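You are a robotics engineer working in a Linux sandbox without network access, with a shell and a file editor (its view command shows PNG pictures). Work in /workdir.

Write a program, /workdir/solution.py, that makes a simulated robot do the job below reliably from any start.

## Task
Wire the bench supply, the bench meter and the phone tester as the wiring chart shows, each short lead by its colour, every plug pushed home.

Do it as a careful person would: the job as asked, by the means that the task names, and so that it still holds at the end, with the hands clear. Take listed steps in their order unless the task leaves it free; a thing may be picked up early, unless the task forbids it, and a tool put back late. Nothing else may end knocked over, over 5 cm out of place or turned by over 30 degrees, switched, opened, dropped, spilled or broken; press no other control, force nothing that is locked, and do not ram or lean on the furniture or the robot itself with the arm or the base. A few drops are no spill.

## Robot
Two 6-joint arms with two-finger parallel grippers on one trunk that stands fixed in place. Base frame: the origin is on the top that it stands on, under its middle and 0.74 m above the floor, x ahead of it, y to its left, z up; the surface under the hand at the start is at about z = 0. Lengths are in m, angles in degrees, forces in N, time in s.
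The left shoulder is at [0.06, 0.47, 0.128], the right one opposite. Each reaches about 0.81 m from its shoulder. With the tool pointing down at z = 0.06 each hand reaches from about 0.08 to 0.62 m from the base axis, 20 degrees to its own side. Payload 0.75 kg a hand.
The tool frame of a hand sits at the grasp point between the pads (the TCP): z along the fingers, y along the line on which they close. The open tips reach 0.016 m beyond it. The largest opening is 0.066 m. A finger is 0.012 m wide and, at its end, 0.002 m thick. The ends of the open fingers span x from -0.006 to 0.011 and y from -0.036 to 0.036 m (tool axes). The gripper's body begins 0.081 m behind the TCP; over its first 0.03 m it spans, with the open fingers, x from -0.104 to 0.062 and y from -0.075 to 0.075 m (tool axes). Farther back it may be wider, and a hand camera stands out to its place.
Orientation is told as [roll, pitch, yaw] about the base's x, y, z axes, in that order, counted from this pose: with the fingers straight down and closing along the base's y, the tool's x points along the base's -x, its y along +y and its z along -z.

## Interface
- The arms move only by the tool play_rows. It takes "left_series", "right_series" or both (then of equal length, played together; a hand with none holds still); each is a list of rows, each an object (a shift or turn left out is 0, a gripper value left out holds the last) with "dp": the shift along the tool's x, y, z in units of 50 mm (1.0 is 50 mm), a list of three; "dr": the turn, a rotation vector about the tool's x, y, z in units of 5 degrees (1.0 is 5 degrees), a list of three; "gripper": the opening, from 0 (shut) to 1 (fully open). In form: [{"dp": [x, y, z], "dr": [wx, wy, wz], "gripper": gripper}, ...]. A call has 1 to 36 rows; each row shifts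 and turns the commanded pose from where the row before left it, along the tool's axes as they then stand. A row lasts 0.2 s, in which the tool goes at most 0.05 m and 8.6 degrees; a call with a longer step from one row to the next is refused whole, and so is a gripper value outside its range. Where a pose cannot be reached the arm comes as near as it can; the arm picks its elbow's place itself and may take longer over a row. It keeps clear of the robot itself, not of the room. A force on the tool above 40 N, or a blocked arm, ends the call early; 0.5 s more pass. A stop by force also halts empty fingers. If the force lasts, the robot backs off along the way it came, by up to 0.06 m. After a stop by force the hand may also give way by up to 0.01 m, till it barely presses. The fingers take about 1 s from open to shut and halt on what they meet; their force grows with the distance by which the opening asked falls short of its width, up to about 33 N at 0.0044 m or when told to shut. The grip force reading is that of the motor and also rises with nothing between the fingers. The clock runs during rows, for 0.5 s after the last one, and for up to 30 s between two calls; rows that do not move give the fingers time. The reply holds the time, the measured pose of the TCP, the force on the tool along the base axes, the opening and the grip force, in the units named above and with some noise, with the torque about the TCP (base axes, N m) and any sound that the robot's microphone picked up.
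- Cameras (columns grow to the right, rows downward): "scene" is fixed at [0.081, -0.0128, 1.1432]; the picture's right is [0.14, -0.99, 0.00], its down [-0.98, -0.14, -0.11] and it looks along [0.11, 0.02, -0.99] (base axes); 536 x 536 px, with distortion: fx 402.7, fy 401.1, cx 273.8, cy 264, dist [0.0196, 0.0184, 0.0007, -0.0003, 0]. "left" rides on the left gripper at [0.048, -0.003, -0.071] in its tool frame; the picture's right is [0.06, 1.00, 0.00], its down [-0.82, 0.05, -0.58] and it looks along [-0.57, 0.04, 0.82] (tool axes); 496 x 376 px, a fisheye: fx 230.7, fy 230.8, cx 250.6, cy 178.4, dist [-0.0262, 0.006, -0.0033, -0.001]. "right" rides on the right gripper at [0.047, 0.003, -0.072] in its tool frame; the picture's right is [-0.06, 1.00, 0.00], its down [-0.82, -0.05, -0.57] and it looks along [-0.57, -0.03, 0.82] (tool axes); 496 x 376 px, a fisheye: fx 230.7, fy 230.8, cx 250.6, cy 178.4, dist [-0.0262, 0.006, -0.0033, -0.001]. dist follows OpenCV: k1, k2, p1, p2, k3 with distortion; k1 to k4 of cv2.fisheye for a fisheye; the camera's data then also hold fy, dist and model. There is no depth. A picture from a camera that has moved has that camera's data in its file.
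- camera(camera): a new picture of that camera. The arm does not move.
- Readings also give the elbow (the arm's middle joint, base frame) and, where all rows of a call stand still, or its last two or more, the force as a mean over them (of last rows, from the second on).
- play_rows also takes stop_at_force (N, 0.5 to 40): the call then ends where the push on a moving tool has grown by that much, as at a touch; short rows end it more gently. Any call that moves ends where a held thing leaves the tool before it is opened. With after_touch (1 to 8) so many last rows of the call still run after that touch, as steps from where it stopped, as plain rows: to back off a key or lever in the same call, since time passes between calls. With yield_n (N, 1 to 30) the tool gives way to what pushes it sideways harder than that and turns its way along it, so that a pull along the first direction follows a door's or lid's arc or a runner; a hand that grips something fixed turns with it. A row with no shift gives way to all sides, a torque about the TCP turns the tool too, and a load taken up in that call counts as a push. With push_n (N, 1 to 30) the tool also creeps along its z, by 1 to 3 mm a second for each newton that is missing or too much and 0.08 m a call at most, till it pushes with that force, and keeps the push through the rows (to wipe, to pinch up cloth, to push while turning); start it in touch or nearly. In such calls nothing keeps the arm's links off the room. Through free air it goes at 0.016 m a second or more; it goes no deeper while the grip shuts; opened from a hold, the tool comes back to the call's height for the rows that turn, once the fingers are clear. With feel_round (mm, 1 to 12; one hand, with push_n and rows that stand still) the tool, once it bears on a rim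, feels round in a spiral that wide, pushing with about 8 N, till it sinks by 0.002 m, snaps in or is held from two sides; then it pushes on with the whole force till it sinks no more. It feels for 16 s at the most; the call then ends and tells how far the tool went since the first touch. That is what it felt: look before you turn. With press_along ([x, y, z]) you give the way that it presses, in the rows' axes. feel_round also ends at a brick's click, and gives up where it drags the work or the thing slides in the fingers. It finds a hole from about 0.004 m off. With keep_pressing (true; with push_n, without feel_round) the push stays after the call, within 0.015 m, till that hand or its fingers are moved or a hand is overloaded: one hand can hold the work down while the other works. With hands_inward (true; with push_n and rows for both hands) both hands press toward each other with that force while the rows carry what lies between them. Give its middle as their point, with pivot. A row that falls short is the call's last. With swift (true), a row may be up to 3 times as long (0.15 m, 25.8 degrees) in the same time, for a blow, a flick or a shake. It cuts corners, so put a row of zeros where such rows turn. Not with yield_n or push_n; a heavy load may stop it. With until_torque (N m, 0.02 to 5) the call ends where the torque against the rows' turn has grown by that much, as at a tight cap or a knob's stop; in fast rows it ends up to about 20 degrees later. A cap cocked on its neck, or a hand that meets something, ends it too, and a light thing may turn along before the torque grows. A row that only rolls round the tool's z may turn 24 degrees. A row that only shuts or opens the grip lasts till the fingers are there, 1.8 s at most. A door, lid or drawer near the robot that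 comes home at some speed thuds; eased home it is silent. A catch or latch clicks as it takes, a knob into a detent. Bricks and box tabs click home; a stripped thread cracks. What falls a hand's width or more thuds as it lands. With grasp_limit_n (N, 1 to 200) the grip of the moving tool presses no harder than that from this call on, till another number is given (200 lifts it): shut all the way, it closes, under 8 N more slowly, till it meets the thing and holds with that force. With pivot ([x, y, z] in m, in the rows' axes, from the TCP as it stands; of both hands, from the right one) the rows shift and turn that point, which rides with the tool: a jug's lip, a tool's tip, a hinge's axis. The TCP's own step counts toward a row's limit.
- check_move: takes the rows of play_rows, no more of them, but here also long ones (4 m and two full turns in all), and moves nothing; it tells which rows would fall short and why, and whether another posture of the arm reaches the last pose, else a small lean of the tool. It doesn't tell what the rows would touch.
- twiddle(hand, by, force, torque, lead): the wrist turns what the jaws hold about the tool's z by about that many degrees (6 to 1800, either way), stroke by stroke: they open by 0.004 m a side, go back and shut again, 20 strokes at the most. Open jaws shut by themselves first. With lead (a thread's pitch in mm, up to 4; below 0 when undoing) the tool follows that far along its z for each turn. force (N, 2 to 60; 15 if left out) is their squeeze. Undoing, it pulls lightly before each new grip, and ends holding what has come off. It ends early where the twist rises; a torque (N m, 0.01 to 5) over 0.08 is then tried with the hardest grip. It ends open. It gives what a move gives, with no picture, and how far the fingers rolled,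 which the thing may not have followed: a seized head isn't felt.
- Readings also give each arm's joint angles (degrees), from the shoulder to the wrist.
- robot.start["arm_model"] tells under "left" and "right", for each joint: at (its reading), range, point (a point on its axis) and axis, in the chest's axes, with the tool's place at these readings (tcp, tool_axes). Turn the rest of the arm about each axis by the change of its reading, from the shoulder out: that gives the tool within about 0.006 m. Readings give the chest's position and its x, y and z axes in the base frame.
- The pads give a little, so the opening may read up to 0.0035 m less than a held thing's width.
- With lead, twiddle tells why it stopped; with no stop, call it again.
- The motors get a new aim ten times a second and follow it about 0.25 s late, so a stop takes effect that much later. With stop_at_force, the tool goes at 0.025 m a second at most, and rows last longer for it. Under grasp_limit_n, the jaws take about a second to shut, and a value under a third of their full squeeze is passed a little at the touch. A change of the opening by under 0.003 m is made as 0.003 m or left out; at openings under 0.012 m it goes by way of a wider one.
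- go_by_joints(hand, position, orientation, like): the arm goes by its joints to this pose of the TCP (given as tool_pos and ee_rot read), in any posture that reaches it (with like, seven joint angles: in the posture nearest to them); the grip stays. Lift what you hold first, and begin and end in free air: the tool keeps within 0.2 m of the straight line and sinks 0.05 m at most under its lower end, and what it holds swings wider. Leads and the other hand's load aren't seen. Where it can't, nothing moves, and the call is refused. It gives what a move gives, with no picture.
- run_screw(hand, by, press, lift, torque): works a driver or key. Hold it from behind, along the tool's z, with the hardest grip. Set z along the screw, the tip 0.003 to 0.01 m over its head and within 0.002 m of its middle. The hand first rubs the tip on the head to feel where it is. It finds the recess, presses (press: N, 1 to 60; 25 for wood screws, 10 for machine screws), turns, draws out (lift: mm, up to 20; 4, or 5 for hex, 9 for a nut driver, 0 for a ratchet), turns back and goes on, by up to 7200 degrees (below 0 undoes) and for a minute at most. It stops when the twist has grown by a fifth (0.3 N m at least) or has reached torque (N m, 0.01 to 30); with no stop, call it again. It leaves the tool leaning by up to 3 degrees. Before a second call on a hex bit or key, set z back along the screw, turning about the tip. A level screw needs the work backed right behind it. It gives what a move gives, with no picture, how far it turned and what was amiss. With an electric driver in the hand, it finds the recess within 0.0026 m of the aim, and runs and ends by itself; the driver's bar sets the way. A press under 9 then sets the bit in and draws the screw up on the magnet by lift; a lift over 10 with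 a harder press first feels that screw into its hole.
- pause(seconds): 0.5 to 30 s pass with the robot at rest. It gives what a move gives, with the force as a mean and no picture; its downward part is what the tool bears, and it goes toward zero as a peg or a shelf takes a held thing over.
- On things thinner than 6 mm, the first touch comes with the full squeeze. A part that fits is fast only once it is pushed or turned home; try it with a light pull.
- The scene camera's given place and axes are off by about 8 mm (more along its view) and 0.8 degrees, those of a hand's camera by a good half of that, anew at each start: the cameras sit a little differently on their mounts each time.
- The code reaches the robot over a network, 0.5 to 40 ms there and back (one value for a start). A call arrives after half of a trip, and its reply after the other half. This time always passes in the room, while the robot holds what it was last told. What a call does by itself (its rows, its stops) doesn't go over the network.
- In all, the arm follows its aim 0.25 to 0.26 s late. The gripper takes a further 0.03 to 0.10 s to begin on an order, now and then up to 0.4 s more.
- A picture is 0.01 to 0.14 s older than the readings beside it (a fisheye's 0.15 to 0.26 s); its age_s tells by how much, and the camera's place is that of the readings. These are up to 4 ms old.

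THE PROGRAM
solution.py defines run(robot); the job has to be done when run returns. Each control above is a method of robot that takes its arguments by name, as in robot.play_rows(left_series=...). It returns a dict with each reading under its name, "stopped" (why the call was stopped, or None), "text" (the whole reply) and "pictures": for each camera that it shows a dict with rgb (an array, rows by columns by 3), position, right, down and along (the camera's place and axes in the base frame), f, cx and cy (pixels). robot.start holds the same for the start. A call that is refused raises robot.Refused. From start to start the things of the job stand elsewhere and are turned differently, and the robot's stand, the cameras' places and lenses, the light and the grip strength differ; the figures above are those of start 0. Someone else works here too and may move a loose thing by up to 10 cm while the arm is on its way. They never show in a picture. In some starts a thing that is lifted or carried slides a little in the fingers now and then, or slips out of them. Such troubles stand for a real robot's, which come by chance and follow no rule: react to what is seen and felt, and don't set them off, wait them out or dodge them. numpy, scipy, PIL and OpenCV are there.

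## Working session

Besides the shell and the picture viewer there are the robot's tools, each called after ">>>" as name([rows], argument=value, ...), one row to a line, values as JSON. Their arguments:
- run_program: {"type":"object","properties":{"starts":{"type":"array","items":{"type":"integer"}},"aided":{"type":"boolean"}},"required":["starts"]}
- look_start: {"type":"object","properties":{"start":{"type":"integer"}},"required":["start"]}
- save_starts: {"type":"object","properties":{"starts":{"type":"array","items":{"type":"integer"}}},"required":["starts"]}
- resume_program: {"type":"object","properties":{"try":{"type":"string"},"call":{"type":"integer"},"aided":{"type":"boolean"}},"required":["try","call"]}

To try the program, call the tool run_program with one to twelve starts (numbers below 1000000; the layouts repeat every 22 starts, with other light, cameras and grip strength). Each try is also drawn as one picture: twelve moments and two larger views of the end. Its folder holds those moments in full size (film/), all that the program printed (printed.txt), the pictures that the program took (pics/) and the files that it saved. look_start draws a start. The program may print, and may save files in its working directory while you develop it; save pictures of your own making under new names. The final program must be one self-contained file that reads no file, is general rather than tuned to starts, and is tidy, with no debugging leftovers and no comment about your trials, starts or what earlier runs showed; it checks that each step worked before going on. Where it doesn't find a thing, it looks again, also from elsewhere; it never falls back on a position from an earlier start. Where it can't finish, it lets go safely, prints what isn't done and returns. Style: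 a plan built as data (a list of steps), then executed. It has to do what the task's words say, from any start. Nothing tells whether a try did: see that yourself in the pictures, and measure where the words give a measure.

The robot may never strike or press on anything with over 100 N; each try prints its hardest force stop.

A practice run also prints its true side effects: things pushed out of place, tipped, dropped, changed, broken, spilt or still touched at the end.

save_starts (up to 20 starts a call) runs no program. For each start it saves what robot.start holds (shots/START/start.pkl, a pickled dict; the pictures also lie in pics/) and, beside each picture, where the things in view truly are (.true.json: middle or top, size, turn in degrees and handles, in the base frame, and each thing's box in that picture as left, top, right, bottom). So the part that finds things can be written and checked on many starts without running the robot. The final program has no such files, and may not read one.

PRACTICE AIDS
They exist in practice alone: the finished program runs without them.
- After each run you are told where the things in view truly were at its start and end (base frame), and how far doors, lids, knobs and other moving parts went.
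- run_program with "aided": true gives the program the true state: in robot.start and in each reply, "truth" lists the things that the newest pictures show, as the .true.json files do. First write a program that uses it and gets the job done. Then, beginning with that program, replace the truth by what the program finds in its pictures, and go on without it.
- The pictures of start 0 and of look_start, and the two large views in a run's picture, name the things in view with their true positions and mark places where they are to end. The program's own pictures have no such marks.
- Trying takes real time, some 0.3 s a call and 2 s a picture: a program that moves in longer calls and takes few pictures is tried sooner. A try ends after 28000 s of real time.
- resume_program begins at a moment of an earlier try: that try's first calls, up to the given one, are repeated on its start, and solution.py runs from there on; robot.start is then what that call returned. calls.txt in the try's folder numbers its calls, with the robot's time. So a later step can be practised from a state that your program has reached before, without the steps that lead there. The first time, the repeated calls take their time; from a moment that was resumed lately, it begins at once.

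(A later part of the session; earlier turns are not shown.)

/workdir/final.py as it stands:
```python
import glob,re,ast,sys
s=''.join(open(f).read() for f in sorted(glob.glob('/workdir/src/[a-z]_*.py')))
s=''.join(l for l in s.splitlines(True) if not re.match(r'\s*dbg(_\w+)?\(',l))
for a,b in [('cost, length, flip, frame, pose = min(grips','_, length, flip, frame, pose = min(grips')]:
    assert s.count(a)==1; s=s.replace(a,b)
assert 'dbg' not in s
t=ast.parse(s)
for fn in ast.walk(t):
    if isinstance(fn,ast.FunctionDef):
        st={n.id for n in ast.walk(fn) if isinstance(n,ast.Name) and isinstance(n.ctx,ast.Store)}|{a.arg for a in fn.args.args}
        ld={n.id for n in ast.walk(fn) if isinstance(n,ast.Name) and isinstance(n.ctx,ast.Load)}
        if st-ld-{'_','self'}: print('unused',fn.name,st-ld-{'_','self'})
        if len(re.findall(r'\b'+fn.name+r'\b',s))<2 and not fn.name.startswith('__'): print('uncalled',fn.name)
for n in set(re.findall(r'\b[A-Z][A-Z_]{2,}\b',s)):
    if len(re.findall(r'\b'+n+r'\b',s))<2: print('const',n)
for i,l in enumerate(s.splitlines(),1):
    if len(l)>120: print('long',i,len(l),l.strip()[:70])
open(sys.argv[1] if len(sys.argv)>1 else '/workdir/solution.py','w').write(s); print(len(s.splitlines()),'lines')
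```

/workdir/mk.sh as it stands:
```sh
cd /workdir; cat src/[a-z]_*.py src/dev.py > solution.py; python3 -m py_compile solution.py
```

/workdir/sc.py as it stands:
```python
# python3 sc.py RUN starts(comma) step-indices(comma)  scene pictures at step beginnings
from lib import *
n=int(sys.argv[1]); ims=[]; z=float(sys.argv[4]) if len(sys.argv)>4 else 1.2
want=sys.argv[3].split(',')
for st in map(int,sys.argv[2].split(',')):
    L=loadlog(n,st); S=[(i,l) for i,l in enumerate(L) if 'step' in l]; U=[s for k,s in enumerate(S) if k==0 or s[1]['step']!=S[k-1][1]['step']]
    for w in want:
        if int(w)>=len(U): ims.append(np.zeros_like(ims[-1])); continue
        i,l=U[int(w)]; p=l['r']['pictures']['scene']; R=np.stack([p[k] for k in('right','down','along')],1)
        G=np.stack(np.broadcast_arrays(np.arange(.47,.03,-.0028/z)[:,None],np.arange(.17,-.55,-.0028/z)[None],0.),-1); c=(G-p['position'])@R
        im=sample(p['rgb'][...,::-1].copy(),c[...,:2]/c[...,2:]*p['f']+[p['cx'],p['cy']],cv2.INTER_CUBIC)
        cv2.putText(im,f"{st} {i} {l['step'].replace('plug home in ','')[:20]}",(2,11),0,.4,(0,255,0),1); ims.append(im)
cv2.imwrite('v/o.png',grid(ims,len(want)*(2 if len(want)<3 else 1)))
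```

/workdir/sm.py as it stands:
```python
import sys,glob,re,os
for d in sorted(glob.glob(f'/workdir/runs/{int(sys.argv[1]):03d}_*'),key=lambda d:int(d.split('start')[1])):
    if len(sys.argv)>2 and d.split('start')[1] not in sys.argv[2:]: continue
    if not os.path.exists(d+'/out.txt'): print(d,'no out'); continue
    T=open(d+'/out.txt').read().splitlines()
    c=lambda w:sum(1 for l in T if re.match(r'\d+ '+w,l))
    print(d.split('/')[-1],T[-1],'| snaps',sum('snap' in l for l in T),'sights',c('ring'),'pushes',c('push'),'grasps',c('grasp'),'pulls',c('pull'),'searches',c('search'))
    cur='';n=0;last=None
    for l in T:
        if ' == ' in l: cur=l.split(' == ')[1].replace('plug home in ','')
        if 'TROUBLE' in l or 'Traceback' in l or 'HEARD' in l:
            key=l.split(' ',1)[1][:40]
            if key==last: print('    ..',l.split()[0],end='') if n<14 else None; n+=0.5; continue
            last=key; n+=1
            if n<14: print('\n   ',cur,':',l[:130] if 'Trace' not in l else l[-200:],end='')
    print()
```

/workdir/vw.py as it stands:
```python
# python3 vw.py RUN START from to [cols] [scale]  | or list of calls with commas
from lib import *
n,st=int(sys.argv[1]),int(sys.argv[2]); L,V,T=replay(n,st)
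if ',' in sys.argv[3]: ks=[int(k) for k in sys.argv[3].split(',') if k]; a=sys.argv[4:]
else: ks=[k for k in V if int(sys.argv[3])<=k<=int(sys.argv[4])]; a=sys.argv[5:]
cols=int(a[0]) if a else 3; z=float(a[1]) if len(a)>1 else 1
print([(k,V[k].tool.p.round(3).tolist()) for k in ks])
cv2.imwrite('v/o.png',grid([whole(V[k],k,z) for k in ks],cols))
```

```bash
cd /workdir && grep -v -E "^[0-9]+ (push|probe|try|settled|touch|ring|held|search \w+ \[\])" runs/028_start132/out.txt | cut -c1-140 | head -70; python3 vw.py 28 132 56 112 4 0.7
```

```text
2 == blue plug home in supply ID
6 front supply [462.5 -166.7] -0.2
6 in socket ('supply', 'ID') 0.0 [0. 0. 0. 0. 0. 0.]
34 search blue [([0.308, -0.045], -110)]
38 wire blue 0 []
62 front tester [463.6 -307.1] 0.7
66 from socket blue 103
70 wire blue 37 []
74 pull blue 18 64 False
78 spot blue [0.322 -0.002] 67 to [0.239 -0.143] 80
89 grasp [0.7 0.2 0.6 0.4 0.1 -0.2] 6.1
90 width 0.0012
101 search blue [([0.239, -0.15], 73)]
105 wire blue 38 []
113 examine blue 2 1.0 [238.4 -150.4 7.6 -1.6 0.7 73.2]
113 grips 0 0.0
121 grasp [0.9 0.1 0.3 -0.6 -0.7 -0.3] 1.4
170 front supply [463. -166.7] 0.2
170 in socket ('supply', 'ID') 1.0 [-0.8 -0.6 0. -2.6 -0. -1.1]
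171 == yellow plug home in meter COM
175 front meter [462.1 -32.7] -0.0
175 in socket ('meter', 'COM') 0.0 [0. 0. 0. 0. 0. 0.]
179 search yellow [([0.343, 0.034], 68)]
183 wire yellow 39 [1, 35]
191 search yellow [([0.344, 0.033], 68), ([0.338, 0.116], 37)]
195 wire yellow 31 []
195 pull yellow 49 32 False
199 spot yellow [0.343 0.034] 68 to [0.348 0.037] 20
211 grasp [0.5 0. 0.8 0.2 0. 0.] 8.3
212 width 0.0014
223 search yellow [([0.326, 0.099], 40), ([0.349, 0.043], 53)]
227 wire yellow 39 []
231 wire yellow 39 [33, 34]
239 examine yellow 2 0.97 [325.7 99.7 6.7 1.4 1.2 40.4]
239 grips 0 0.0
245 grasp [0.3 -0.1 -0.4 0.1 0.1 0.2] 5.0
287 front meter [462. -33.6] -0.6
287 in socket ('meter', 'COM') 0.95 [0. -0.4 -0. 5.4 0. -0.4]
288 == yellow plug home in tester +
292 front tester [463.8 -307.5] 0.7
292 in socket ('tester', '+') 0.0 [0. 0. 0. 0. 0. 0.]
296 search yellow [([0.345, 0.041], 56)]
300 wire yellow 39 []
308 examine yellow 2 0.91 [344.1 40.6 6.4 2. 11.8 52.4]
308 grips 0 0.4
313 grasp [-0.7 -0.3 0.4 -0.3 0.2 -0.1] 2.8
360 front tester [463.6 -307.2] 0.7
360 in socket ('tester', '+') 0.97 [-0.2 0.4 -0.1 -2.9 0.3 -1.3]
364 front tester [463.5 -307.5] 0.5
368 front supply [463. -166.7] 0.2
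372 front meter [462.4 -33.7] -0.8
375 == end
375 END real s 442 cpu 25
[(58, [0.364, -0.44, 0.155]), (62, [0.366, -0.311, 0.109]), (66, [0.269, -0.274, 0.191]), (70, [0.286, -0.085, 0.161]), (74, [0.315, -0.016, 0.087]), (78, [0.308, -0.107, 0.16]), (101, [0.216, -0.156, 0.156]), (105, [0.214, -0.238, 0.159]), (109, [0.234, -0.165, 0.086])]
```

View /workdir/v/o.png

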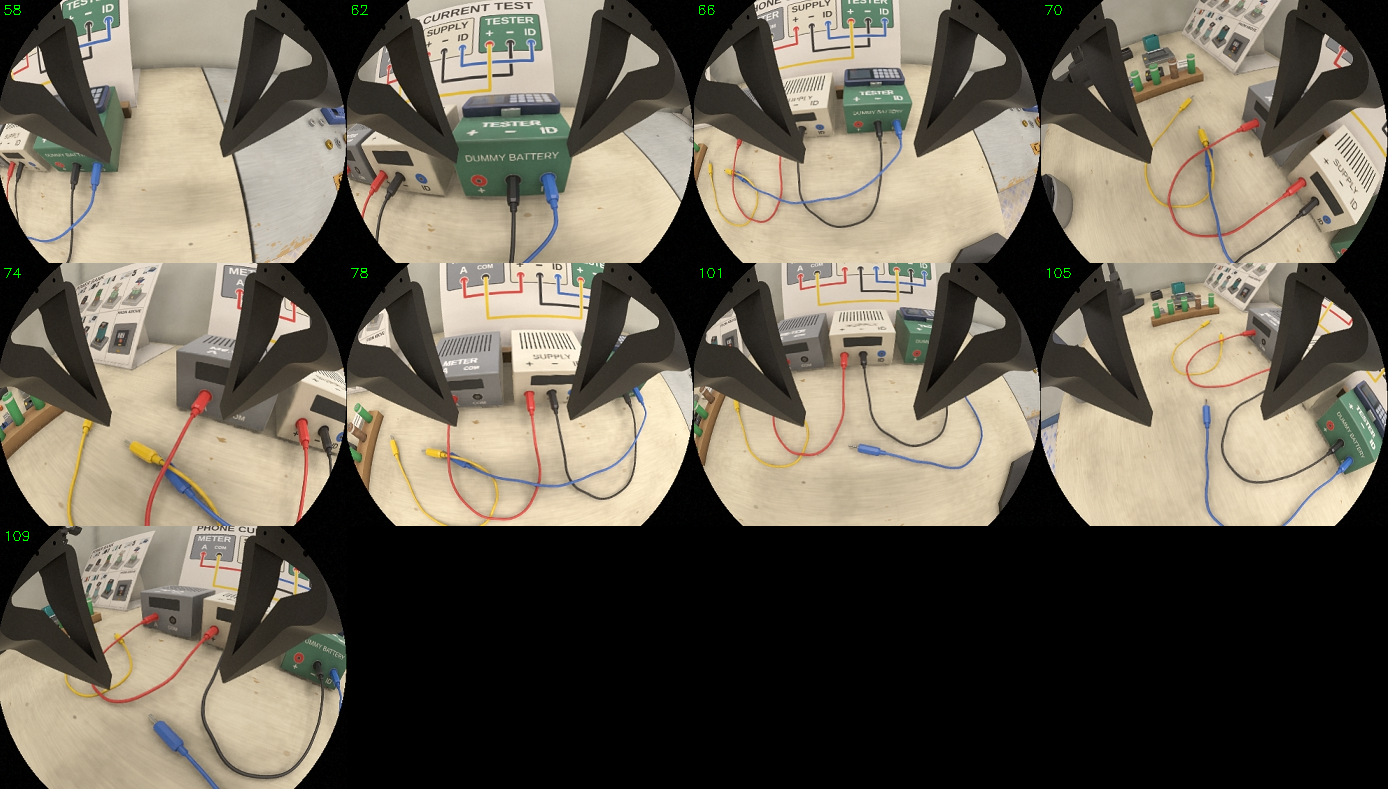

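```bash
cd /workdir && cp -r src src_bak028 && python3 final.py final_b.py && sh mk.sh
```

```text
const MORPH_CLOSE
const INTER_LINEAR
1507 lines
```

>>> run_program(starts=[154,164,165,166,167,168,169,170,171,172,173,175])

```text
start 154: the program ran to its end; ended at 1375 s after 972 calls; force stops 0; side effects: none; picture: runs/029_start154/film.png
truly, at the start (base frame, m): short yellow lead middle [0.249, -0.005, 0.003]; yellow test plug middle [0.36, 0.031, 0.006], turned -99.0 degrees; yellow test plug middle [0.348, -0.081, 0.006], turned -101.0 degrees; short blue lead middle [0.225, -0.106, 0.003]; blue test plug middle [0.322, -0.034, 0.006], turned -80.0 degrees; blue test plug middle [0.339, -0.145, 0.006], turned -82.0 degrees; short red lead middle [0.189, -0.166, 0.004]; red test plug middle [0.297, -0.112, 0.006], turned -91.0 degrees; red test plug middle [0.295, -0.224, 0.006], turned -91.0 degrees; short black lead middle [0.229, -0.289, 0.003]; black test plug middle [0.349, -0.289, 0.006], turned -118.0 degrees; black test plug middle [0.297, -0.389, 0.006], turned -118.0 degrees; teal sleeve middle [0.326, 0.485, 0.027], turned -78.0 degrees; black cell shell middle [0.221, 0.48, 0.018], turned -82.0 degrees; steel cradle middle [0.326, 0.37, 0.012], turned -90.0 degrees; phone tester middle [0.455, -0.312, 0.047], turned -89.0 degrees
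truly, at the end (base frame, m): short yellow lead middle [0.302, -0.166, 0.019]; yellow test plug middle [0.395, -0.055, 0.032], turned -90.0 degrees; yellow test plug middle [0.395, -0.276, 0.032], turned -90.0 degrees; short blue lead middle [0.292, -0.273, 0.015]; blue test plug middle [0.395, -0.205, 0.032], turned -90.0 degrees; blue test plug middle [0.395, -0.346, 0.032], turned -90.0 degrees; short red lead middle [0.291, -0.075, 0.015]; red test plug middle [0.395, -0.015, 0.032], turned -90.0 degrees; red test plug middle [0.395, -0.135, 0.032], turned -90.0 degrees; short black lead middle [0.292, -0.239, 0.015]; black test plug middle [0.395, -0.17, 0.032], turned -90.0 degrees; black test plug middle [0.395, -0.311, 0.032], turned -90.0 degrees; teal sleeve middle [0.326, 0.485, 0.027], turned -78.0 degrees; black cell shell middle [0.221, 0.48, 0.018], turned -82.0 degrees; steel cradle middle [0.326, 0.37, 0.012], turned -90.0 degrees; phone tester middle [0.462, -0.311, 0.047], turned -90.0 degrees
All four leads are wired as the chart shows, with every plug home.

start 164: the program ran to its end; ended at 1200 s after 867 calls; force stops 0; side effects: none; picture: runs/029_start164/film.png
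truly, at the start (base frame, m): short yellow lead middle [0.223, 0.104, 0.003]; yellow test plug middle [0.342, 0.117, 0.006], turned -111.0 degrees; yellow test plug middle [0.302, 0.013, 0.006], turned -111.0 degrees; short blue lead middle [0.19, -0.093, 0.004]; blue test plug middle [0.291, -0.027, 0.006], turned -84.0 degrees; blue test plug middle [0.302, -0.139, 0.006], turned -84.0 degrees; short red lead middle [0.171, -0.134, 0.003]; red test plug middle [0.283, -0.088, 0.006], turned -94.0 degrees; red test plug middle [0.272, -0.2, 0.006], turned -95.0 degrees; short black lead middle [0.258, -0.423, 0.003]; black test plug middle [0.349, -0.343, 0.006], turned -76.0 degrees; black test plug middle [0.376, -0.452, 0.006], turned -76.0 degrees; teal sleeve middle [0.326, 0.485, 0.027], turned -78.0 degrees; power bank leaflet middle [0.575, 0.37, 0.133], turned -90.0 degrees; steel cradle middle [0.326, 0.37, 0.012], turned -90.0 degrees; black cell shell middle [0.221, 0.48, 0.018], turned -82.0 degrees
truly, at the end (base frame, m): short yellow lead middle [0.3, -0.164, 0.02]; yellow test plug middle [0.395, -0.056, 0.032], turned -90.0 degrees; yellow test plug middle [0.395, -0.27, 0.032], turned -90.0 degrees; short blue lead middle [0.291, -0.272, 0.016]; blue test plug middle [0.395, -0.205, 0.032], turned -90.0 degrees; blue test plug middle [0.395, -0.34, 0.032], turned -90.0 degrees; short red lead middle [0.291, -0.077, 0.015]; red test plug middle [0.395, -0.016, 0.032], turned -90.0 degrees; red test plug middle [0.395, -0.135, 0.032], turned -90.0 degrees; short black lead middle [0.292, -0.237, 0.015]; black test plug middle [0.395, -0.17, 0.032], turned -90.0 degrees; black test plug middle [0.395, -0.305, 0.032], turned -90.0 degrees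; teal sleeve middle [0.326, 0.485, 0.027], turned -78.0 degrees; power bank leaflet middle [0.575, 0.37, 0.133], turned -90.0 degrees; steel cradle middle [0.326, 0.37, 0.012], turned -90.0 degrees; black cell shell middle [0.221, 0.48, 0.018], turned -82.0 degrees
All four leads are wired as the chart shows, with every plug home.

start 165: the program ran to its end; ended at 1190 s after 851 calls; force stops 0; side effects: none; picture: runs/029_start165/film.png
truly, at the start (base frame, m): short yellow lead middle [0.199, 0.112, 0.003]; yellow test plug middle [0.318, 0.138, 0.006], turned -107.0 degrees; yellow test plug middle [0.285, 0.03, 0.006], turned -107.0 degrees; short blue lead middle [0.227, -0.094, 0.003]; blue test plug middle [0.32, -0.018, 0.006], turned -78.0 degrees; blue test plug middle [0.343, -0.127, 0.006], turned -78.0 degrees; short red lead middle [0.216, -0.286, 0.004]; red test plug middle [0.269, -0.179, 0.006], turned -54.0 degrees; red test plug middle [0.336, -0.268, 0.006], turned -54.0 degrees; short black lead middle [0.241, -0.345, 0.003]; black test plug middle [0.36, -0.322, 0.006], turned -107.0 degrees; black test plug middle [0.328, -0.429, 0.006], turned -107.0 degrees; teal sleeve middle [0.326, 0.485, 0.027], turned -78.0 degrees; black cell shell middle [0.221, 0.48, 0.018], turned -82.0 degrees; steel cradle middle [0.326, 0.37, 0.012], turned -90.0 degrees; phone tester middle [0.461, -0.305, 0.047], turned -90.0 degrees
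truly, at the end (base frame, m): short yellow lead middle [0.301, -0.164, 0.02]; yellow test plug middle [0.395, -0.054, 0.032], turned -90.0 degrees; yellow test plug middle [0.395, -0.27, 0.032], turned -90.0 degrees; short blue lead middle [0.291, -0.272, 0.016]; blue test plug middle [0.395, -0.208, 0.032], turned -90.0 degrees; blue test plug middle [0.395, -0.34, 0.032], turned -90.0 degrees; short red lead middle [0.291, -0.078, 0.015]; red test plug middle [0.395, -0.014, 0.032], turned -90.0 degrees; red test plug middle [0.395, -0.138, 0.032], turned -90.0 degrees; short black lead middle [0.291, -0.237, 0.015]; black test plug middle [0.395, -0.173, 0.032], turned -90.0 degrees; black test plug middle [0.395, -0.305, 0.032], turned -90.0 degrees; teal sleeve middle [0.326, 0.485, 0.027], turned -78.0 degrees; black cell shell middle [0.221, 0.48, 0.018], turned -82.0 degrees; steel cradle middle [0.326, 0.37, 0.012], turned -90.0 degrees; phone tester middle [0.462, -0.305, 0.047], turned -90.0 degrees
All four leads are wired as the chart shows, with every plug home.

start 166: the program ran to its end; ended at 1250 s after 903 calls; force stops 0; side effects: none; picture: runs/029_start166/film.png
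truly, at the start (base frame, m): short yellow lead middle [0.216, 0.027, 0.003]; yellow test plug middle [0.282, 0.128, 0.006], turned -61.0 degrees; yellow test plug middle [0.337, 0.03, 0.006], turned -61.0 degrees; short blue lead middle [0.223, -0.101, 0.003]; blue test plug middle [0.322, -0.033, 0.006], turned -83.0 degrees; blue test plug middle [0.335, -0.145, 0.006], turned -83.0 degrees; short red lead middle [0.203, -0.199, 0.003]; red test plug middle [0.264, -0.095, 0.006], turned -58.0 degrees; red test plug middle [0.323, -0.19, 0.006], turned -58.0 degrees; short black lead middle [0.341, -0.462, 0.003]; black test plug middle [0.445, -0.4, 0.006], turned -86.0 degrees; black test plug middle [0.452, -0.512, 0.006], turned -86.0 degrees; teal sleeve middle [0.326, 0.485, 0.027], turned -78.0 degrees; black cell shell middle [0.221, 0.48, 0.018], turned -82.0 degrees; phone tester middle [0.449, -0.31, 0.047], turned -92.0 degrees; steel cradle middle [0.326, 0.37, 0.012], turned -90.0 degrees
truly, at the end (base frame, m): short yellow lead middle [0.301, -0.166, 0.024]; yellow test plug middle [0.395, -0.055, 0.032], turned -90.0 degrees; yellow test plug middle [0.395, -0.276, 0.032], turned -90.0 degrees; short blue lead middle [0.292, -0.275, 0.015]; blue test plug middle [0.395, -0.206, 0.032], turned -90.0 degrees; blue test plug middle [0.395, -0.347, 0.032], turned -90.0 degrees; short red lead middle [0.291, -0.076, 0.016]; red test plug middle [0.395, -0.015, 0.032], turned -90.0 degrees; red test plug middle [0.395, -0.137, 0.032], turned -90.0 degrees; short black lead middle [0.301, -0.263, 0.021]; black test plug middle [0.395, -0.172, 0.032], turned 90.0 degrees; black test plug middle [0.395, -0.312, 0.032], turned -90.0 degrees; teal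 sleeve middle [0.326, 0.485, 0.027], turned -78.0 degrees; black cell shell middle [0.221, 0.48, 0.018], turned -82.0 degrees; phone tester middle [0.462, -0.312, 0.047], turned -90.0 degrees; steel cradle middle [0.326, 0.37, 0.012], turned -90.0 degrees
All four leads are wired as the chart shows, with every plug home.

start 167: the program ran to its end; ended at 1363 s after 964 calls; force stops 0; side effects: none; picture: runs/029_start167/film.png
truly, at the start (base frame, m): short yellow lead middle [0.212, -0.065, 0.003]; yellow test plug middle [0.332, -0.044, 0.006], turned -107.0 degrees; yellow test plug middle [0.295, -0.151, 0.006], turned -106.0 degrees; short blue lead middle [0.185, -0.149, 0.003]; blue test plug middle [0.294, -0.097, 0.006], turned -92.0 degrees; blue test plug middle [0.289, -0.209, 0.006], turned -92.0 degrees; short red lead middle [0.23, -0.286, 0.004]; red test plug middle [0.346, -0.253, 0.006], turned -103.0 degrees; red test plug middle [0.322, -0.363, 0.006], turned -101.0 degrees; short black lead middle [0.201, -0.318, 0.003]; black test plug middle [0.328, -0.305, 0.006], turned -104.0 degrees; black test plug middle [0.275, -0.404, 0.006], turned -112.0 degrees; teal sleeve middle [0.326, 0.435, 0.027], turned -78.0 degrees; power bank leaflet middle [0.575, 0.32, 0.133], turned -90.0 degrees; phone tester middle [0.455, -0.368, 0.047], turned -95.0 degrees; steel cradle middle [0.326, 0.32, 0.012], turned -90.0 degrees
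truly, at the end (base frame, m): short yellow lead middle [0.303, -0.221, 0.02]; yellow test plug middle [0.395, -0.105, 0.032], turned -90.0 degrees; yellow test plug middle [0.395, -0.335, 0.032], turned -90.0 degrees; short blue lead middle [0.293, -0.327, 0.015]; blue test plug middle [0.395, -0.255, 0.032], turned -90.0 degrees; blue test plug middle [0.395, -0.405, 0.032], turned -90.0 degrees; short red lead middle [0.292, -0.132, 0.016]; red test plug middle [0.395, -0.065, 0.032], turned -90.0 degrees; red test plug middle [0.395, -0.185, 0.032], turned -90.0 degrees; short black lead middle [0.293, -0.294, 0.015]; black test plug middle [0.395, -0.22, 0.032], turned -90.0 degrees; black test plug middle [0.395, -0.37, 0.032], turned -90.0 degrees; teal sleeve middle [0.326, 0.435, 0.027], turned -78.0 degrees; power bank leaflet middle [0.575, 0.32, 0.133], turned -90.0 degrees; phone tester middle [0.462, -0.37, 0.047], turned -90.0 degrees; bench supply middle [0.462, -0.22, 0.04], turned -90.0 degrees
All four leads are wired as the chart shows, with every plug home.

start 168: the program ran to its end; ended at 1195 s after 862 calls; force stops 0; side effects: none; picture: runs/029_start168/film.png
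truly, at the start (base frame, m): short yellow lead middle [0.128, -0.064, 0.003]; yellow test plug middle [0.224, 0.009, 0.006], turned -82.0 degrees; yellow test plug middle [0.241, -0.101, 0.006], turned -79.0 degrees; short blue lead middle [0.227, -0.105, 0.003]; blue test plug middle [0.303, -0.016, 0.006], turned -69.0 degrees; blue test plug middle [0.351, -0.116, 0.006], turned -72.0 degrees; short red lead middle [0.244, -0.126, 0.003]; red test plug middle [0.353, -0.068, 0.006], turned -89.0 degrees; red test plug middle [0.349, -0.181, 0.006], turned -89.0 degrees; short black lead middle [0.253, -0.423, 0.003]; black test plug middle [0.372, -0.407, 0.006], turned -110.0 degrees; black test plug middle [0.334, -0.512, 0.006], turned -110.0 degrees; teal sleeve middle [0.326, 0.485, 0.027], turned -78.0 degrees; power bank leaflet middle [0.575, 0.37, 0.133], turned -90.0 degrees; steel cradle middle [0.326, 0.37, 0.012], turned -90.0 degrees; phone tester middle [0.461, -0.305, 0.047], turned -90.0 degrees
truly, at the end (base frame, m): short yellow lead middle [0.301, -0.161, 0.02]; yellow test plug middle [0.395, -0.05, 0.032], turned -90.0 degrees; yellow test plug middle [0.395, -0.27, 0.032], turned -90.0 degrees; short blue lead middle [0.292, -0.273, 0.015]; blue test plug middle [0.395, -0.205, 0.032], turned -90.0 degrees; blue test plug middle [0.395, -0.34, 0.032], turned -90.0 degrees; short red lead middle [0.291, -0.074, 0.015]; red test plug middle [0.395, -0.01, 0.032], turned -90.0 degrees; red test plug middle [0.395, -0.135, 0.032], turned -90.0 degrees; short black lead middle [0.291, -0.237, 0.015]; black test plug middle [0.395, -0.17, 0.032], turned -90.0 degrees; black test plug middle [0.395, -0.305, 0.032], turned -90.0 degrees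; teal sleeve middle [0.326, 0.485, 0.027], turned -78.0 degrees; power bank leaflet middle [0.575, 0.37, 0.133], turned -90.0 degrees; steel cradle middle [0.326, 0.37, 0.012], turned -90.0 degrees; phone tester middle [0.462, -0.305, 0.047], turned -90.0 degrees
All four leads are wired as the chart shows, with every plug home.

start 169: the program ran to its end; ended at 1392 s after 996 calls; force stops 0; side effects: none; picture: runs/029_start169/film.png
truly, at the start (base frame, m): short yellow lead middle [0.176, -0.049, 0.003]; yellow test plug middle [0.268, 0.028, 0.006], turned -79.0 degrees; yellow test plug middle [0.292, -0.082, 0.006], turned -79.0 degrees; short blue lead middle [0.222, -0.083, 0.003]; blue test plug middle [0.334, -0.04, 0.006], turned -96.0 degrees; blue test plug middle [0.322, -0.151, 0.006], turned -96.0 degrees; short red lead middle [0.201, -0.212, 0.003]; red test plug middle [0.327, -0.186, 0.006], turned -101.0 degrees; red test plug middle [0.281, -0.293, 0.006], turned -104.0 degrees; short black lead middle [0.167, -0.309, 0.003]; black test plug middle [0.256, -0.225, 0.006], turned -76.0 degrees; black test plug middle [0.283, -0.335, 0.006], turned -76.0 degrees; teal sleeve middle [0.326, 0.485, 0.027], turned -78.0 degrees; steel cradle middle [0.326, 0.37, 0.012], turned -90.0 degrees; power bank leaflet middle [0.575, 0.37, 0.133], turned -90.0 degrees; black cell shell middle [0.221, 0.48, 0.018], turned -82.0 degrees
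truly, at the end (base frame, m): short yellow lead middle [0.303, -0.171, 0.021]; yellow test plug middle [0.395, -0.055, 0.032], turned -90.0 degrees; yellow test plug middle [0.395, -0.286, 0.032], turned -90.0 degrees; short blue lead middle [0.294, -0.271, 0.022]; blue test plug middle [0.395, -0.205, 0.032], turned 85.0 degrees; blue test plug middle [0.395, -0.356, 0.032], turned 90.0 degrees; short red lead middle [0.291, -0.081, 0.016]; red test plug middle [0.395, -0.016, 0.032], turned -90.0 degrees; red test plug middle [0.395, -0.135, 0.032], turned -90.0 degrees; short black lead middle [0.293, -0.244, 0.015]; black test plug middle [0.395, -0.17, 0.032], turned -90.0 degrees; black test plug middle [0.395, -0.321, 0.032], turned -90.0 degrees; teal sleeve middle [0.326, 0.485, 0.027], turned -78.0 degrees; steel cradle middle [0.326, 0.37, 0.012], turned -90.0 degrees; power bank leaflet middle [0.575, 0.37, 0.133], turned -90.0 degrees; black cell shell middle [0.221, 0.48, 0.018], turned -82.0 degrees
All four leads are wired as the chart shows, with every plug home.

start 170: the program ran to its end; ended at 1318 s after 944 calls; force stops 0; side effects: none; picture: runs/029_start170/film.png
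truly, at the start (base frame, m): short yellow lead middle [0.153, 0.05, 0.003]; yellow test plug middle [0.253, 0.116, 0.006], turned -84.0 degrees; yellow test plug middle [0.264, 0.004, 0.006], turned -84.0 degrees; short blue lead middle [0.181, -0.084, 0.003]; blue test plug middle [0.299, -0.056, 0.006], turned -104.0 degrees; blue test plug middle [0.271, -0.165, 0.006], turned -104.0 degrees; short red lead middle [0.241, -0.21, 0.003]; red test plug middle [0.357, -0.176, 0.006], turned -102.0 degrees; red test plug middle [0.334, -0.286, 0.006], turned -101.0 degrees; short black lead middle [0.13, -0.232, 0.003]; black test plug middle [0.251, -0.244, 0.006], turned -123.0 degrees; black test plug middle [0.189, -0.337, 0.006], turned -123.0 degrees; teal sleeve middle [0.326, 0.485, 0.027], turned -78.0 degrees; power bank leaflet middle [0.575, 0.37, 0.133], turned -90.0 degrees; steel cradle middle [0.326, 0.37, 0.012], turned -90.0 degrees; black cell shell middle [0.221, 0.48, 0.018], turned -82.0 degrees
truly, at the end (base frame, m): short yellow lead middle [0.3, -0.163, 0.021]; yellow test plug middle [0.395, -0.055, 0.032], turned -90.0 degrees; yellow test plug middle [0.395, -0.27, 0.032], turned -90.0 degrees; short blue lead middle [0.291, -0.266, 0.022]; blue test plug middle [0.395, -0.205, 0.032], turned 71.0 degrees; blue test plug middle [0.395, -0.34, 0.032], turned 90.0 degrees; short red lead middle [0.291, -0.078, 0.017]; red test plug middle [0.395, -0.015, 0.032], turned -90.0 degrees; red test plug middle [0.395, -0.135, 0.032], turned -90.0 degrees; short black lead middle [0.292, -0.237, 0.016]; black test plug middle [0.395, -0.17, 0.032], turned -90.0 degrees; black test plug middle [0.395, -0.305, 0.032], turned -90.0 degrees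; teal sleeve middle [0.326, 0.485, 0.027], turned -78.0 degrees; power bank leaflet middle [0.575, 0.37, 0.133], turned -90.0 degrees; steel cradle middle [0.326, 0.37, 0.012], turned -90.0 degrees; black cell shell middle [0.221, 0.48, 0.018], turned -82.0 degrees
All four leads are wired as the chart shows, with every plug home.

start 171: the program ran to its end; ended at 1419 s after 995 calls; force stops 0; side effects: none; picture: runs/029_start171/film.png
truly, at the start (base frame, m): short yellow lead middle [0.147, -0.021, 0.003]; yellow test plug middle [0.253, 0.037, 0.006], turned -89.0 degrees; yellow test plug middle [0.255, -0.075, 0.006], turned -89.0 degrees; short blue lead middle [0.167, -0.14, 0.003]; blue test plug middle [0.29, -0.121, 0.006], turned -108.0 degrees; blue test plug middle [0.247, -0.229, 0.006], turned -107.0 degrees; short red lead middle [0.213, -0.233, 0.003]; red test plug middle [0.312, -0.167, 0.006], turned -86.0 degrees; red test plug middle [0.326, -0.278, 0.006], turned -85.0 degrees; short black lead middle [0.272, -0.503, 0.003]; black test plug middle [0.347, -0.408, 0.006], turned -66.0 degrees; black test plug middle [0.392, -0.511, 0.006], turned -66.0 degrees; teal sleeve middle [0.326, 0.485, 0.027], turned -78.0 degrees; power bank leaflet middle [0.575, 0.37, 0.133], turned -90.0 degrees; steel cradle middle [0.326, 0.37, 0.012], turned -90.0 degrees; phone tester middle [0.445, -0.309, 0.047], turned -94.0 degrees
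truly, at the end (base frame, m): short yellow lead middle [0.308, -0.153, 0.02]; yellow test plug middle [0.395, -0.028, 0.032], turned -90.0 degrees; yellow test plug middle [0.396, -0.277, 0.032], turned -90.0 degrees; short blue lead middle [0.363, -0.261, 0.025]; blue test plug middle [0.395, -0.205, 0.032], turned 89.0 degrees; blue test plug middle [0.395, -0.347, 0.032], turned 90.0 degrees; short red lead middle [0.293, -0.06, 0.015]; red test plug middle [0.395, 0.012, 0.032], turned -90.0 degrees; red test plug middle [0.395, -0.135, 0.032], turned -90.0 degrees; short black lead middle [0.292, -0.242, 0.014]; black test plug middle [0.395, -0.17, 0.032], turned -90.0 degrees; black test plug middle [0.395, -0.313, 0.032], turned -90.0 degrees; teal sleeve middle [0.326, 0.485, 0.027], turned -78.0 degrees; power bank leaflet middle [0.575, 0.37, 0.133], turned -90.0 degrees; steel cradle middle [0.326, 0.37, 0.012], turned -90.0 degrees; phone tester middle [0.462, -0.313, 0.047], turned -90.0 degrees
All four leads are wired as the chart shows, with every plug home.

start 172: the program ran to its end; ended at 1365 s after 976 calls; force stops 0; side effects: none; picture: runs/029_start172/film.png
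truly, at the start (base frame, m): short yellow lead middle [0.136, -0.049, 0.003]; yellow test plug middle [0.246, 0.001, 0.006], turned -93.0 degrees; yellow test plug middle [0.24, -0.111, 0.006], turned -94.0 degrees; short blue lead middle [0.222, -0.098, 0.003]; blue test plug middle [0.333, -0.05, 0.006], turned -94.0 degrees; blue test plug middle [0.324, -0.162, 0.006], turned -94.0 degrees; short red lead middle [0.208, -0.243, 0.003]; red test plug middle [0.322, -0.204, 0.006], turned -99.0 degrees; red test plug middle [0.305, -0.315, 0.006], turned -99.0 degrees; short black lead middle [0.253, -0.47, 0.003]; black test plug middle [0.316, -0.367, 0.006], turned -59.0 degrees; black test plug middle [0.373, -0.463, 0.006], turned -59.0 degrees; teal sleeve middle [0.326, 0.485, 0.027], turned -78.0 degrees; power bank leaflet middle [0.575, 0.37, 0.133], turned -90.0 degrees; steel cradle middle [0.326, 0.37, 0.012], turned -90.0 degrees; black cell shell middle [0.221, 0.48, 0.018], turned -82.0 degrees
truly, at the end (base frame, m): short yellow lead middle [0.299, -0.168, 0.02]; yellow test plug middle [0.395, -0.064, 0.032], turned -91.0 degrees; yellow test plug middle [0.395, -0.273, 0.032], turned -90.0 degrees; short blue lead middle [0.292, -0.273, 0.015]; blue test plug middle [0.395, -0.205, 0.032], turned -90.0 degrees; blue test plug middle [0.395, -0.343, 0.032], turned -90.0 degrees; short red lead middle [0.29, -0.077, 0.015]; red test plug middle [0.395, -0.024, 0.032], turned -90.0 degrees; red test plug middle [0.395, -0.135, 0.032], turned -90.0 degrees; short black lead middle [0.292, -0.239, 0.015]; black test plug middle [0.395, -0.17, 0.032], turned -90.0 degrees; black test plug middle [0.395, -0.308, 0.032], turned -90.0 degrees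; teal sleeve middle [0.326, 0.485, 0.027], turned -78.0 degrees; power bank leaflet middle [0.575, 0.37, 0.133], turned -90.0 degrees; steel cradle middle [0.326, 0.37, 0.012], turned -90.0 degrees; black cell shell middle [0.221, 0.48, 0.018], turned -82.0 degrees
All four leads are wired as the chart shows, with every plug home.

start 173: the program ran to its end; ended at 1579 s after 1062 calls; force stops 2, the hardest at 40 N; side effects: none; picture: runs/029_start173/film.png
truly, at the start (base frame, m): short yellow lead middle [0.21, -0.003, 0.003]; yellow test plug middle [0.327, 0.021, 0.006], turned -105.0 degrees; yellow test plug middle [0.298, -0.087, 0.006], turned -108.0 degrees; short blue lead middle [0.203, -0.06, 0.003]; blue test plug middle [0.317, -0.021, 0.006], turned -99.0 degrees; blue test plug middle [0.3, -0.132, 0.006], turned -99.0 degrees; short red lead middle [0.197, -0.195, 0.003]; red test plug middle [0.317, -0.187, 0.006], turned -114.0 degrees; red test plug middle [0.272, -0.29, 0.006], turned -114.0 degrees; short black lead middle [0.211, -0.281, 0.003]; black test plug middle [0.326, -0.244, 0.006], turned -100.0 degrees; black test plug middle [0.307, -0.355, 0.006], turned -100.0 degrees; teal sleeve middle [0.326, 0.485, 0.027], turned -78.0 degrees; power bank leaflet middle [0.575, 0.37, 0.133], turned -90.0 degrees; steel cradle middle [0.326, 0.37, 0.012], turned -90.0 degrees; phone tester middle [0.461, -0.305, 0.047], turned -90.0 degrees
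truly, at the end (base frame, m): short yellow lead middle [0.299, -0.166, 0.019]; yellow test plug middle [0.395, -0.063, 0.032], turned -91.0 degrees; yellow test plug middle [0.395, -0.27, 0.032], turned -90.0 degrees; short blue lead middle [0.292, -0.271, 0.015]; blue test plug middle [0.395, -0.206, 0.032], turned -90.0 degrees; blue test plug middle [0.395, -0.34, 0.032], turned -90.0 degrees; short red lead middle [0.291, -0.078, 0.016]; red test plug middle [0.395, -0.023, 0.032], turned -90.0 degrees; red test plug middle [0.395, -0.136, 0.032], turned -90.0 degrees; short black lead middle [0.292, -0.236, 0.015]; black test plug middle [0.395, -0.171, 0.032], turned -90.0 degrees; black test plug middle [0.395, -0.305, 0.032], turned -90.0 degrees; teal sleeve middle [0.326, 0.485, 0.027], turned -78.0 degrees; power bank leaflet middle [0.575, 0.37, 0.133], turned -90.0 degrees; steel cradle middle [0.326, 0.37, 0.012], turned -90.0 degrees; phone tester middle [0.462, -0.305, 0.047], turned -90.0 degrees
All four leads are wired as the chart shows, with every plug home.

start 175: the program ran to its end; ended at 1189 s after 871 calls; force stops 0; side effects: none; picture: runs/029_start175/film.png
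truly, at the start (base frame, m): short yellow lead middle [0.238, 0.037, 0.003]; yellow test plug middle [0.357, 0.06, 0.006], turned -107.0 degrees; yellow test plug middle [0.324, -0.047, 0.006], turned -107.0 degrees; short blue lead middle [0.251, -0.221, 0.003]; blue test plug middle [0.357, -0.16, 0.006], turned -89.0 degrees; blue test plug middle [0.358, -0.271, 0.006], turned -88.0 degrees; short red lead middle [0.245, -0.258, 0.003]; red test plug middle [0.357, -0.204, 0.006], turned -90.0 degrees; red test plug middle [0.348, -0.316, 0.006], turned -91.0 degrees; short black lead middle [0.257, -0.445, 0.003]; black test plug middle [0.348, -0.365, 0.006], turned -76.0 degrees; black test plug middle [0.374, -0.474, 0.006], turned -76.0 degrees; teal sleeve middle [0.326, 0.435, 0.027], turned -78.0 degrees; steel cradle middle [0.326, 0.32, 0.012], turned -90.0 degrees; power bank leaflet middle [0.575, 0.32, 0.133], turned -90.0 degrees; black cell shell middle [0.221, 0.43, 0.018], turned -82.0 degrees
truly, at the end (base frame, m): short yellow lead middle [0.302, -0.218, 0.02]; yellow test plug middle [0.395, -0.105, 0.032], turned -90.0 degrees; yellow test plug middle [0.395, -0.33, 0.032], turned -90.0 degrees; short blue lead middle [0.292, -0.328, 0.016]; blue test plug middle [0.395, -0.255, 0.032], turned -90.0 degrees; blue test plug middle [0.395, -0.4, 0.032], turned -90.0 degrees; short red lead middle [0.291, -0.126, 0.015]; red test plug middle [0.395, -0.065, 0.032], turned -90.0 degrees; red test plug middle [0.395, -0.185, 0.032], turned -90.0 degrees; short black lead middle [0.292, -0.291, 0.015]; black test plug middle [0.395, -0.22, 0.032], turned -90.0 degrees; black test plug middle [0.395, -0.365, 0.032], turned -90.0 degrees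; teal sleeve middle [0.326, 0.435, 0.027], turned -78.0 degrees; steel cradle middle [0.326, 0.32, 0.012], turned -90.0 degrees; power bank leaflet middle [0.575, 0.32, 0.133], turned -90.0 degrees; black cell shell middle [0.221, 0.43, 0.018], turned -82.0 degrees
All four leads are wired as the chart shows, with every plug home.
```

```bash
cd /workdir; python3 sm.py 29; grep -n -B6 -A4 "TROUBLE" runs/029_start173/out.txt | cut -c1-170; python3 sc.py 29 166,169,170,171,172,173 -1 1.5
```

```text
029_start154 972 END real s 1349 cpu 66 | snaps 8 sights 16 pushes 99 grasps 15 pulls 3 searches 17

029_start164 867 END real s 1142 cpu 61 | snaps 8 sights 16 pushes 97 grasps 12 pulls 0 searches 14

    blue supply ID : 602 TROUBLE the blue plug is not seen in the fingers as it was gripped
029_start165 851 END real s 1164 cpu 58 | snaps 8 sights 16 pushes 116 grasps 11 pulls 0 searches 13

029_start166 903 END real s 1238 cpu 62 | snaps 8 sights 16 pushes 105 grasps 12 pulls 1 searches 14

029_start167 964 END real s 1304 cpu 69 | snaps 8 sights 16 pushes 103 grasps 15 pulls 2 searches 16

029_start168 862 END real s 1159 cpu 61 | snaps 8 sights 16 pushes 96 grasps 12 pulls 0 searches 13

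029_start169 996 END real s 1332 cpu 71 | snaps 8 sights 16 pushes 99 grasps 16 pulls 2 searches 16

029_start170 944 END real s 1274 cpu 64 | snaps 8 sights 16 pushes 102 grasps 13 pulls 1 searches 20

029_start171 995 END real s 1372 cpu 67 | snaps 8 sights 16 pushes 134 grasps 15 pulls 1 searches 15

029_start172 976 END real s 1274 cpu 66 | snaps 8 sights 16 pushes 110 grasps 14 pulls 0 searches 15

    blue supply ID : 697 TROUBLE the blue plug is not seen in the fingers as it was gripped
029_start173 1062 END real s 1536 cpu 70 | snaps 8 sights 16 pushes 146 grasps 18 pulls 1 searches 16

    blue tester ID : 723 TROUBLE stopped in row 5 (right hand): the force on the tool passed its limit at 40 N (the readings are from after the stop); 
    blue supply ID : 763 TROUBLE the blue plug is not seen in the fingers as it was gripped
    yellow tester + : 935 TROUBLE stopped in row 4 (right hand): the force on the tool passed its limit at 40 N (the readings are from after the stop); 
029_start175 871 END real s 1166 cpu 62 | snaps 8 sights 16 pushes 102 grasps 11 pulls 0 searches 13

260-717 push 16.6 2.5 [-0.9 0.4 -0.1 -0.2 0.5 -1.2] [-26. -0. 4.]
261-718 push 18.4 3.0 [-0.5 0.2 -0.3 -0.3 0.6 -1.] [-29. -3. -0.]
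262-719 push 20.0 3.0 [-0. 0.1 -0.3 -0.2 0.6 -1.4] [-31. -3. 1.]
263-720 push 21.6 3.0 [0.2 0.3 -0.2 -0.4 0.6 -1.] [-35. -4. 0.]
264-721 push 21.8 3.0 [0.6 0.3 -0.2 -0.3 0.7 -0.9] [-34. -3. 2.]
265-722 push 22.9 3.0 [1. 0.2 0.1 -0.2 0.6 -1.3] [-29. -0. 3.]
266:723 TROUBLE stopped in row 5 (right hand): the force on the tool passed its limit at 40 N (the readings are from after the stop); the commanded pose is now the measur
267-727 == blue plug home in tester ID
268-731 front tester [470. -295.9] 0.9
269-731 in socket ('tester', 'ID') 1.0 [-0.9 -0.7 0. 0.3 -0. -0.8]
270-732 == blue plug home in supply ID
--
273-740 search blue [([0.272, 0.003], 92)]
274-744 wire blue 36 []
275-752 examine blue 2 0.98 [271. 0.3 3.7 12.9 18.4 88.8]
276-752 grips 0 0.0
277-760 grasp [-0.3 -0.1 -0.2 0.5 0.7 -0.] 2.2
278-763 held 0.57 [-0.1 -0.3 0.1 0. -0.1 -0.3]
279:763 TROUBLE the blue plug is not seen in the fingers as it was gripped
280-768 == blue plug home in supply ID
281-772 front supply [467. -161.4] 0.9
282-772 in socket ('supply', 'ID') 0.0 [0. 0. 0. 0. 0. 0.]
283-776 search blue [([0.276, -0.028], 90)]
--
357-929 push 21.2 3.0 [-0. 0.2 0.1 -0.3 0.6 -0.] [-35. -6. 4.]
358-930 push 21.1 3.0 [0.3 0.5 0.1 -0.3 0.6 -0.1] [-34. -7. 2.]
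359-931 push 21.6 3.0 [0.7 0.6 0.3 -0.2 0.5 -0.1] [-34. -6. 2.]
360-932 push 22.2 3.0 [1.1 0.3 0.3 -0.2 0.6 -0.5] [-34. -6. 3.]
361-933 push 23.1 3.0 [1.5 0.4 0.4 -0.2 0.6 -0.4] [-36. -7. 3.]
362-934 push 22.5 3.0 [1.9 0.3 0.5 -0.3 0.6 -0.3] [-34. -5. 4.]
363:935 TROUBLE stopped in row 4 (right hand): the force on the tool passed its limit at 40 N (the readings are from after the stop); the commanded pose is now the measur
364-939 == yellow plug home in tester +
365-943 front tester [469.6 -295.6] 1.0
366-943 in socket ('tester', '+') 1.0 [-1. 0.8 0. -2.9 -0. -0.1]
367-944 == yellow plug home in meter COM
```

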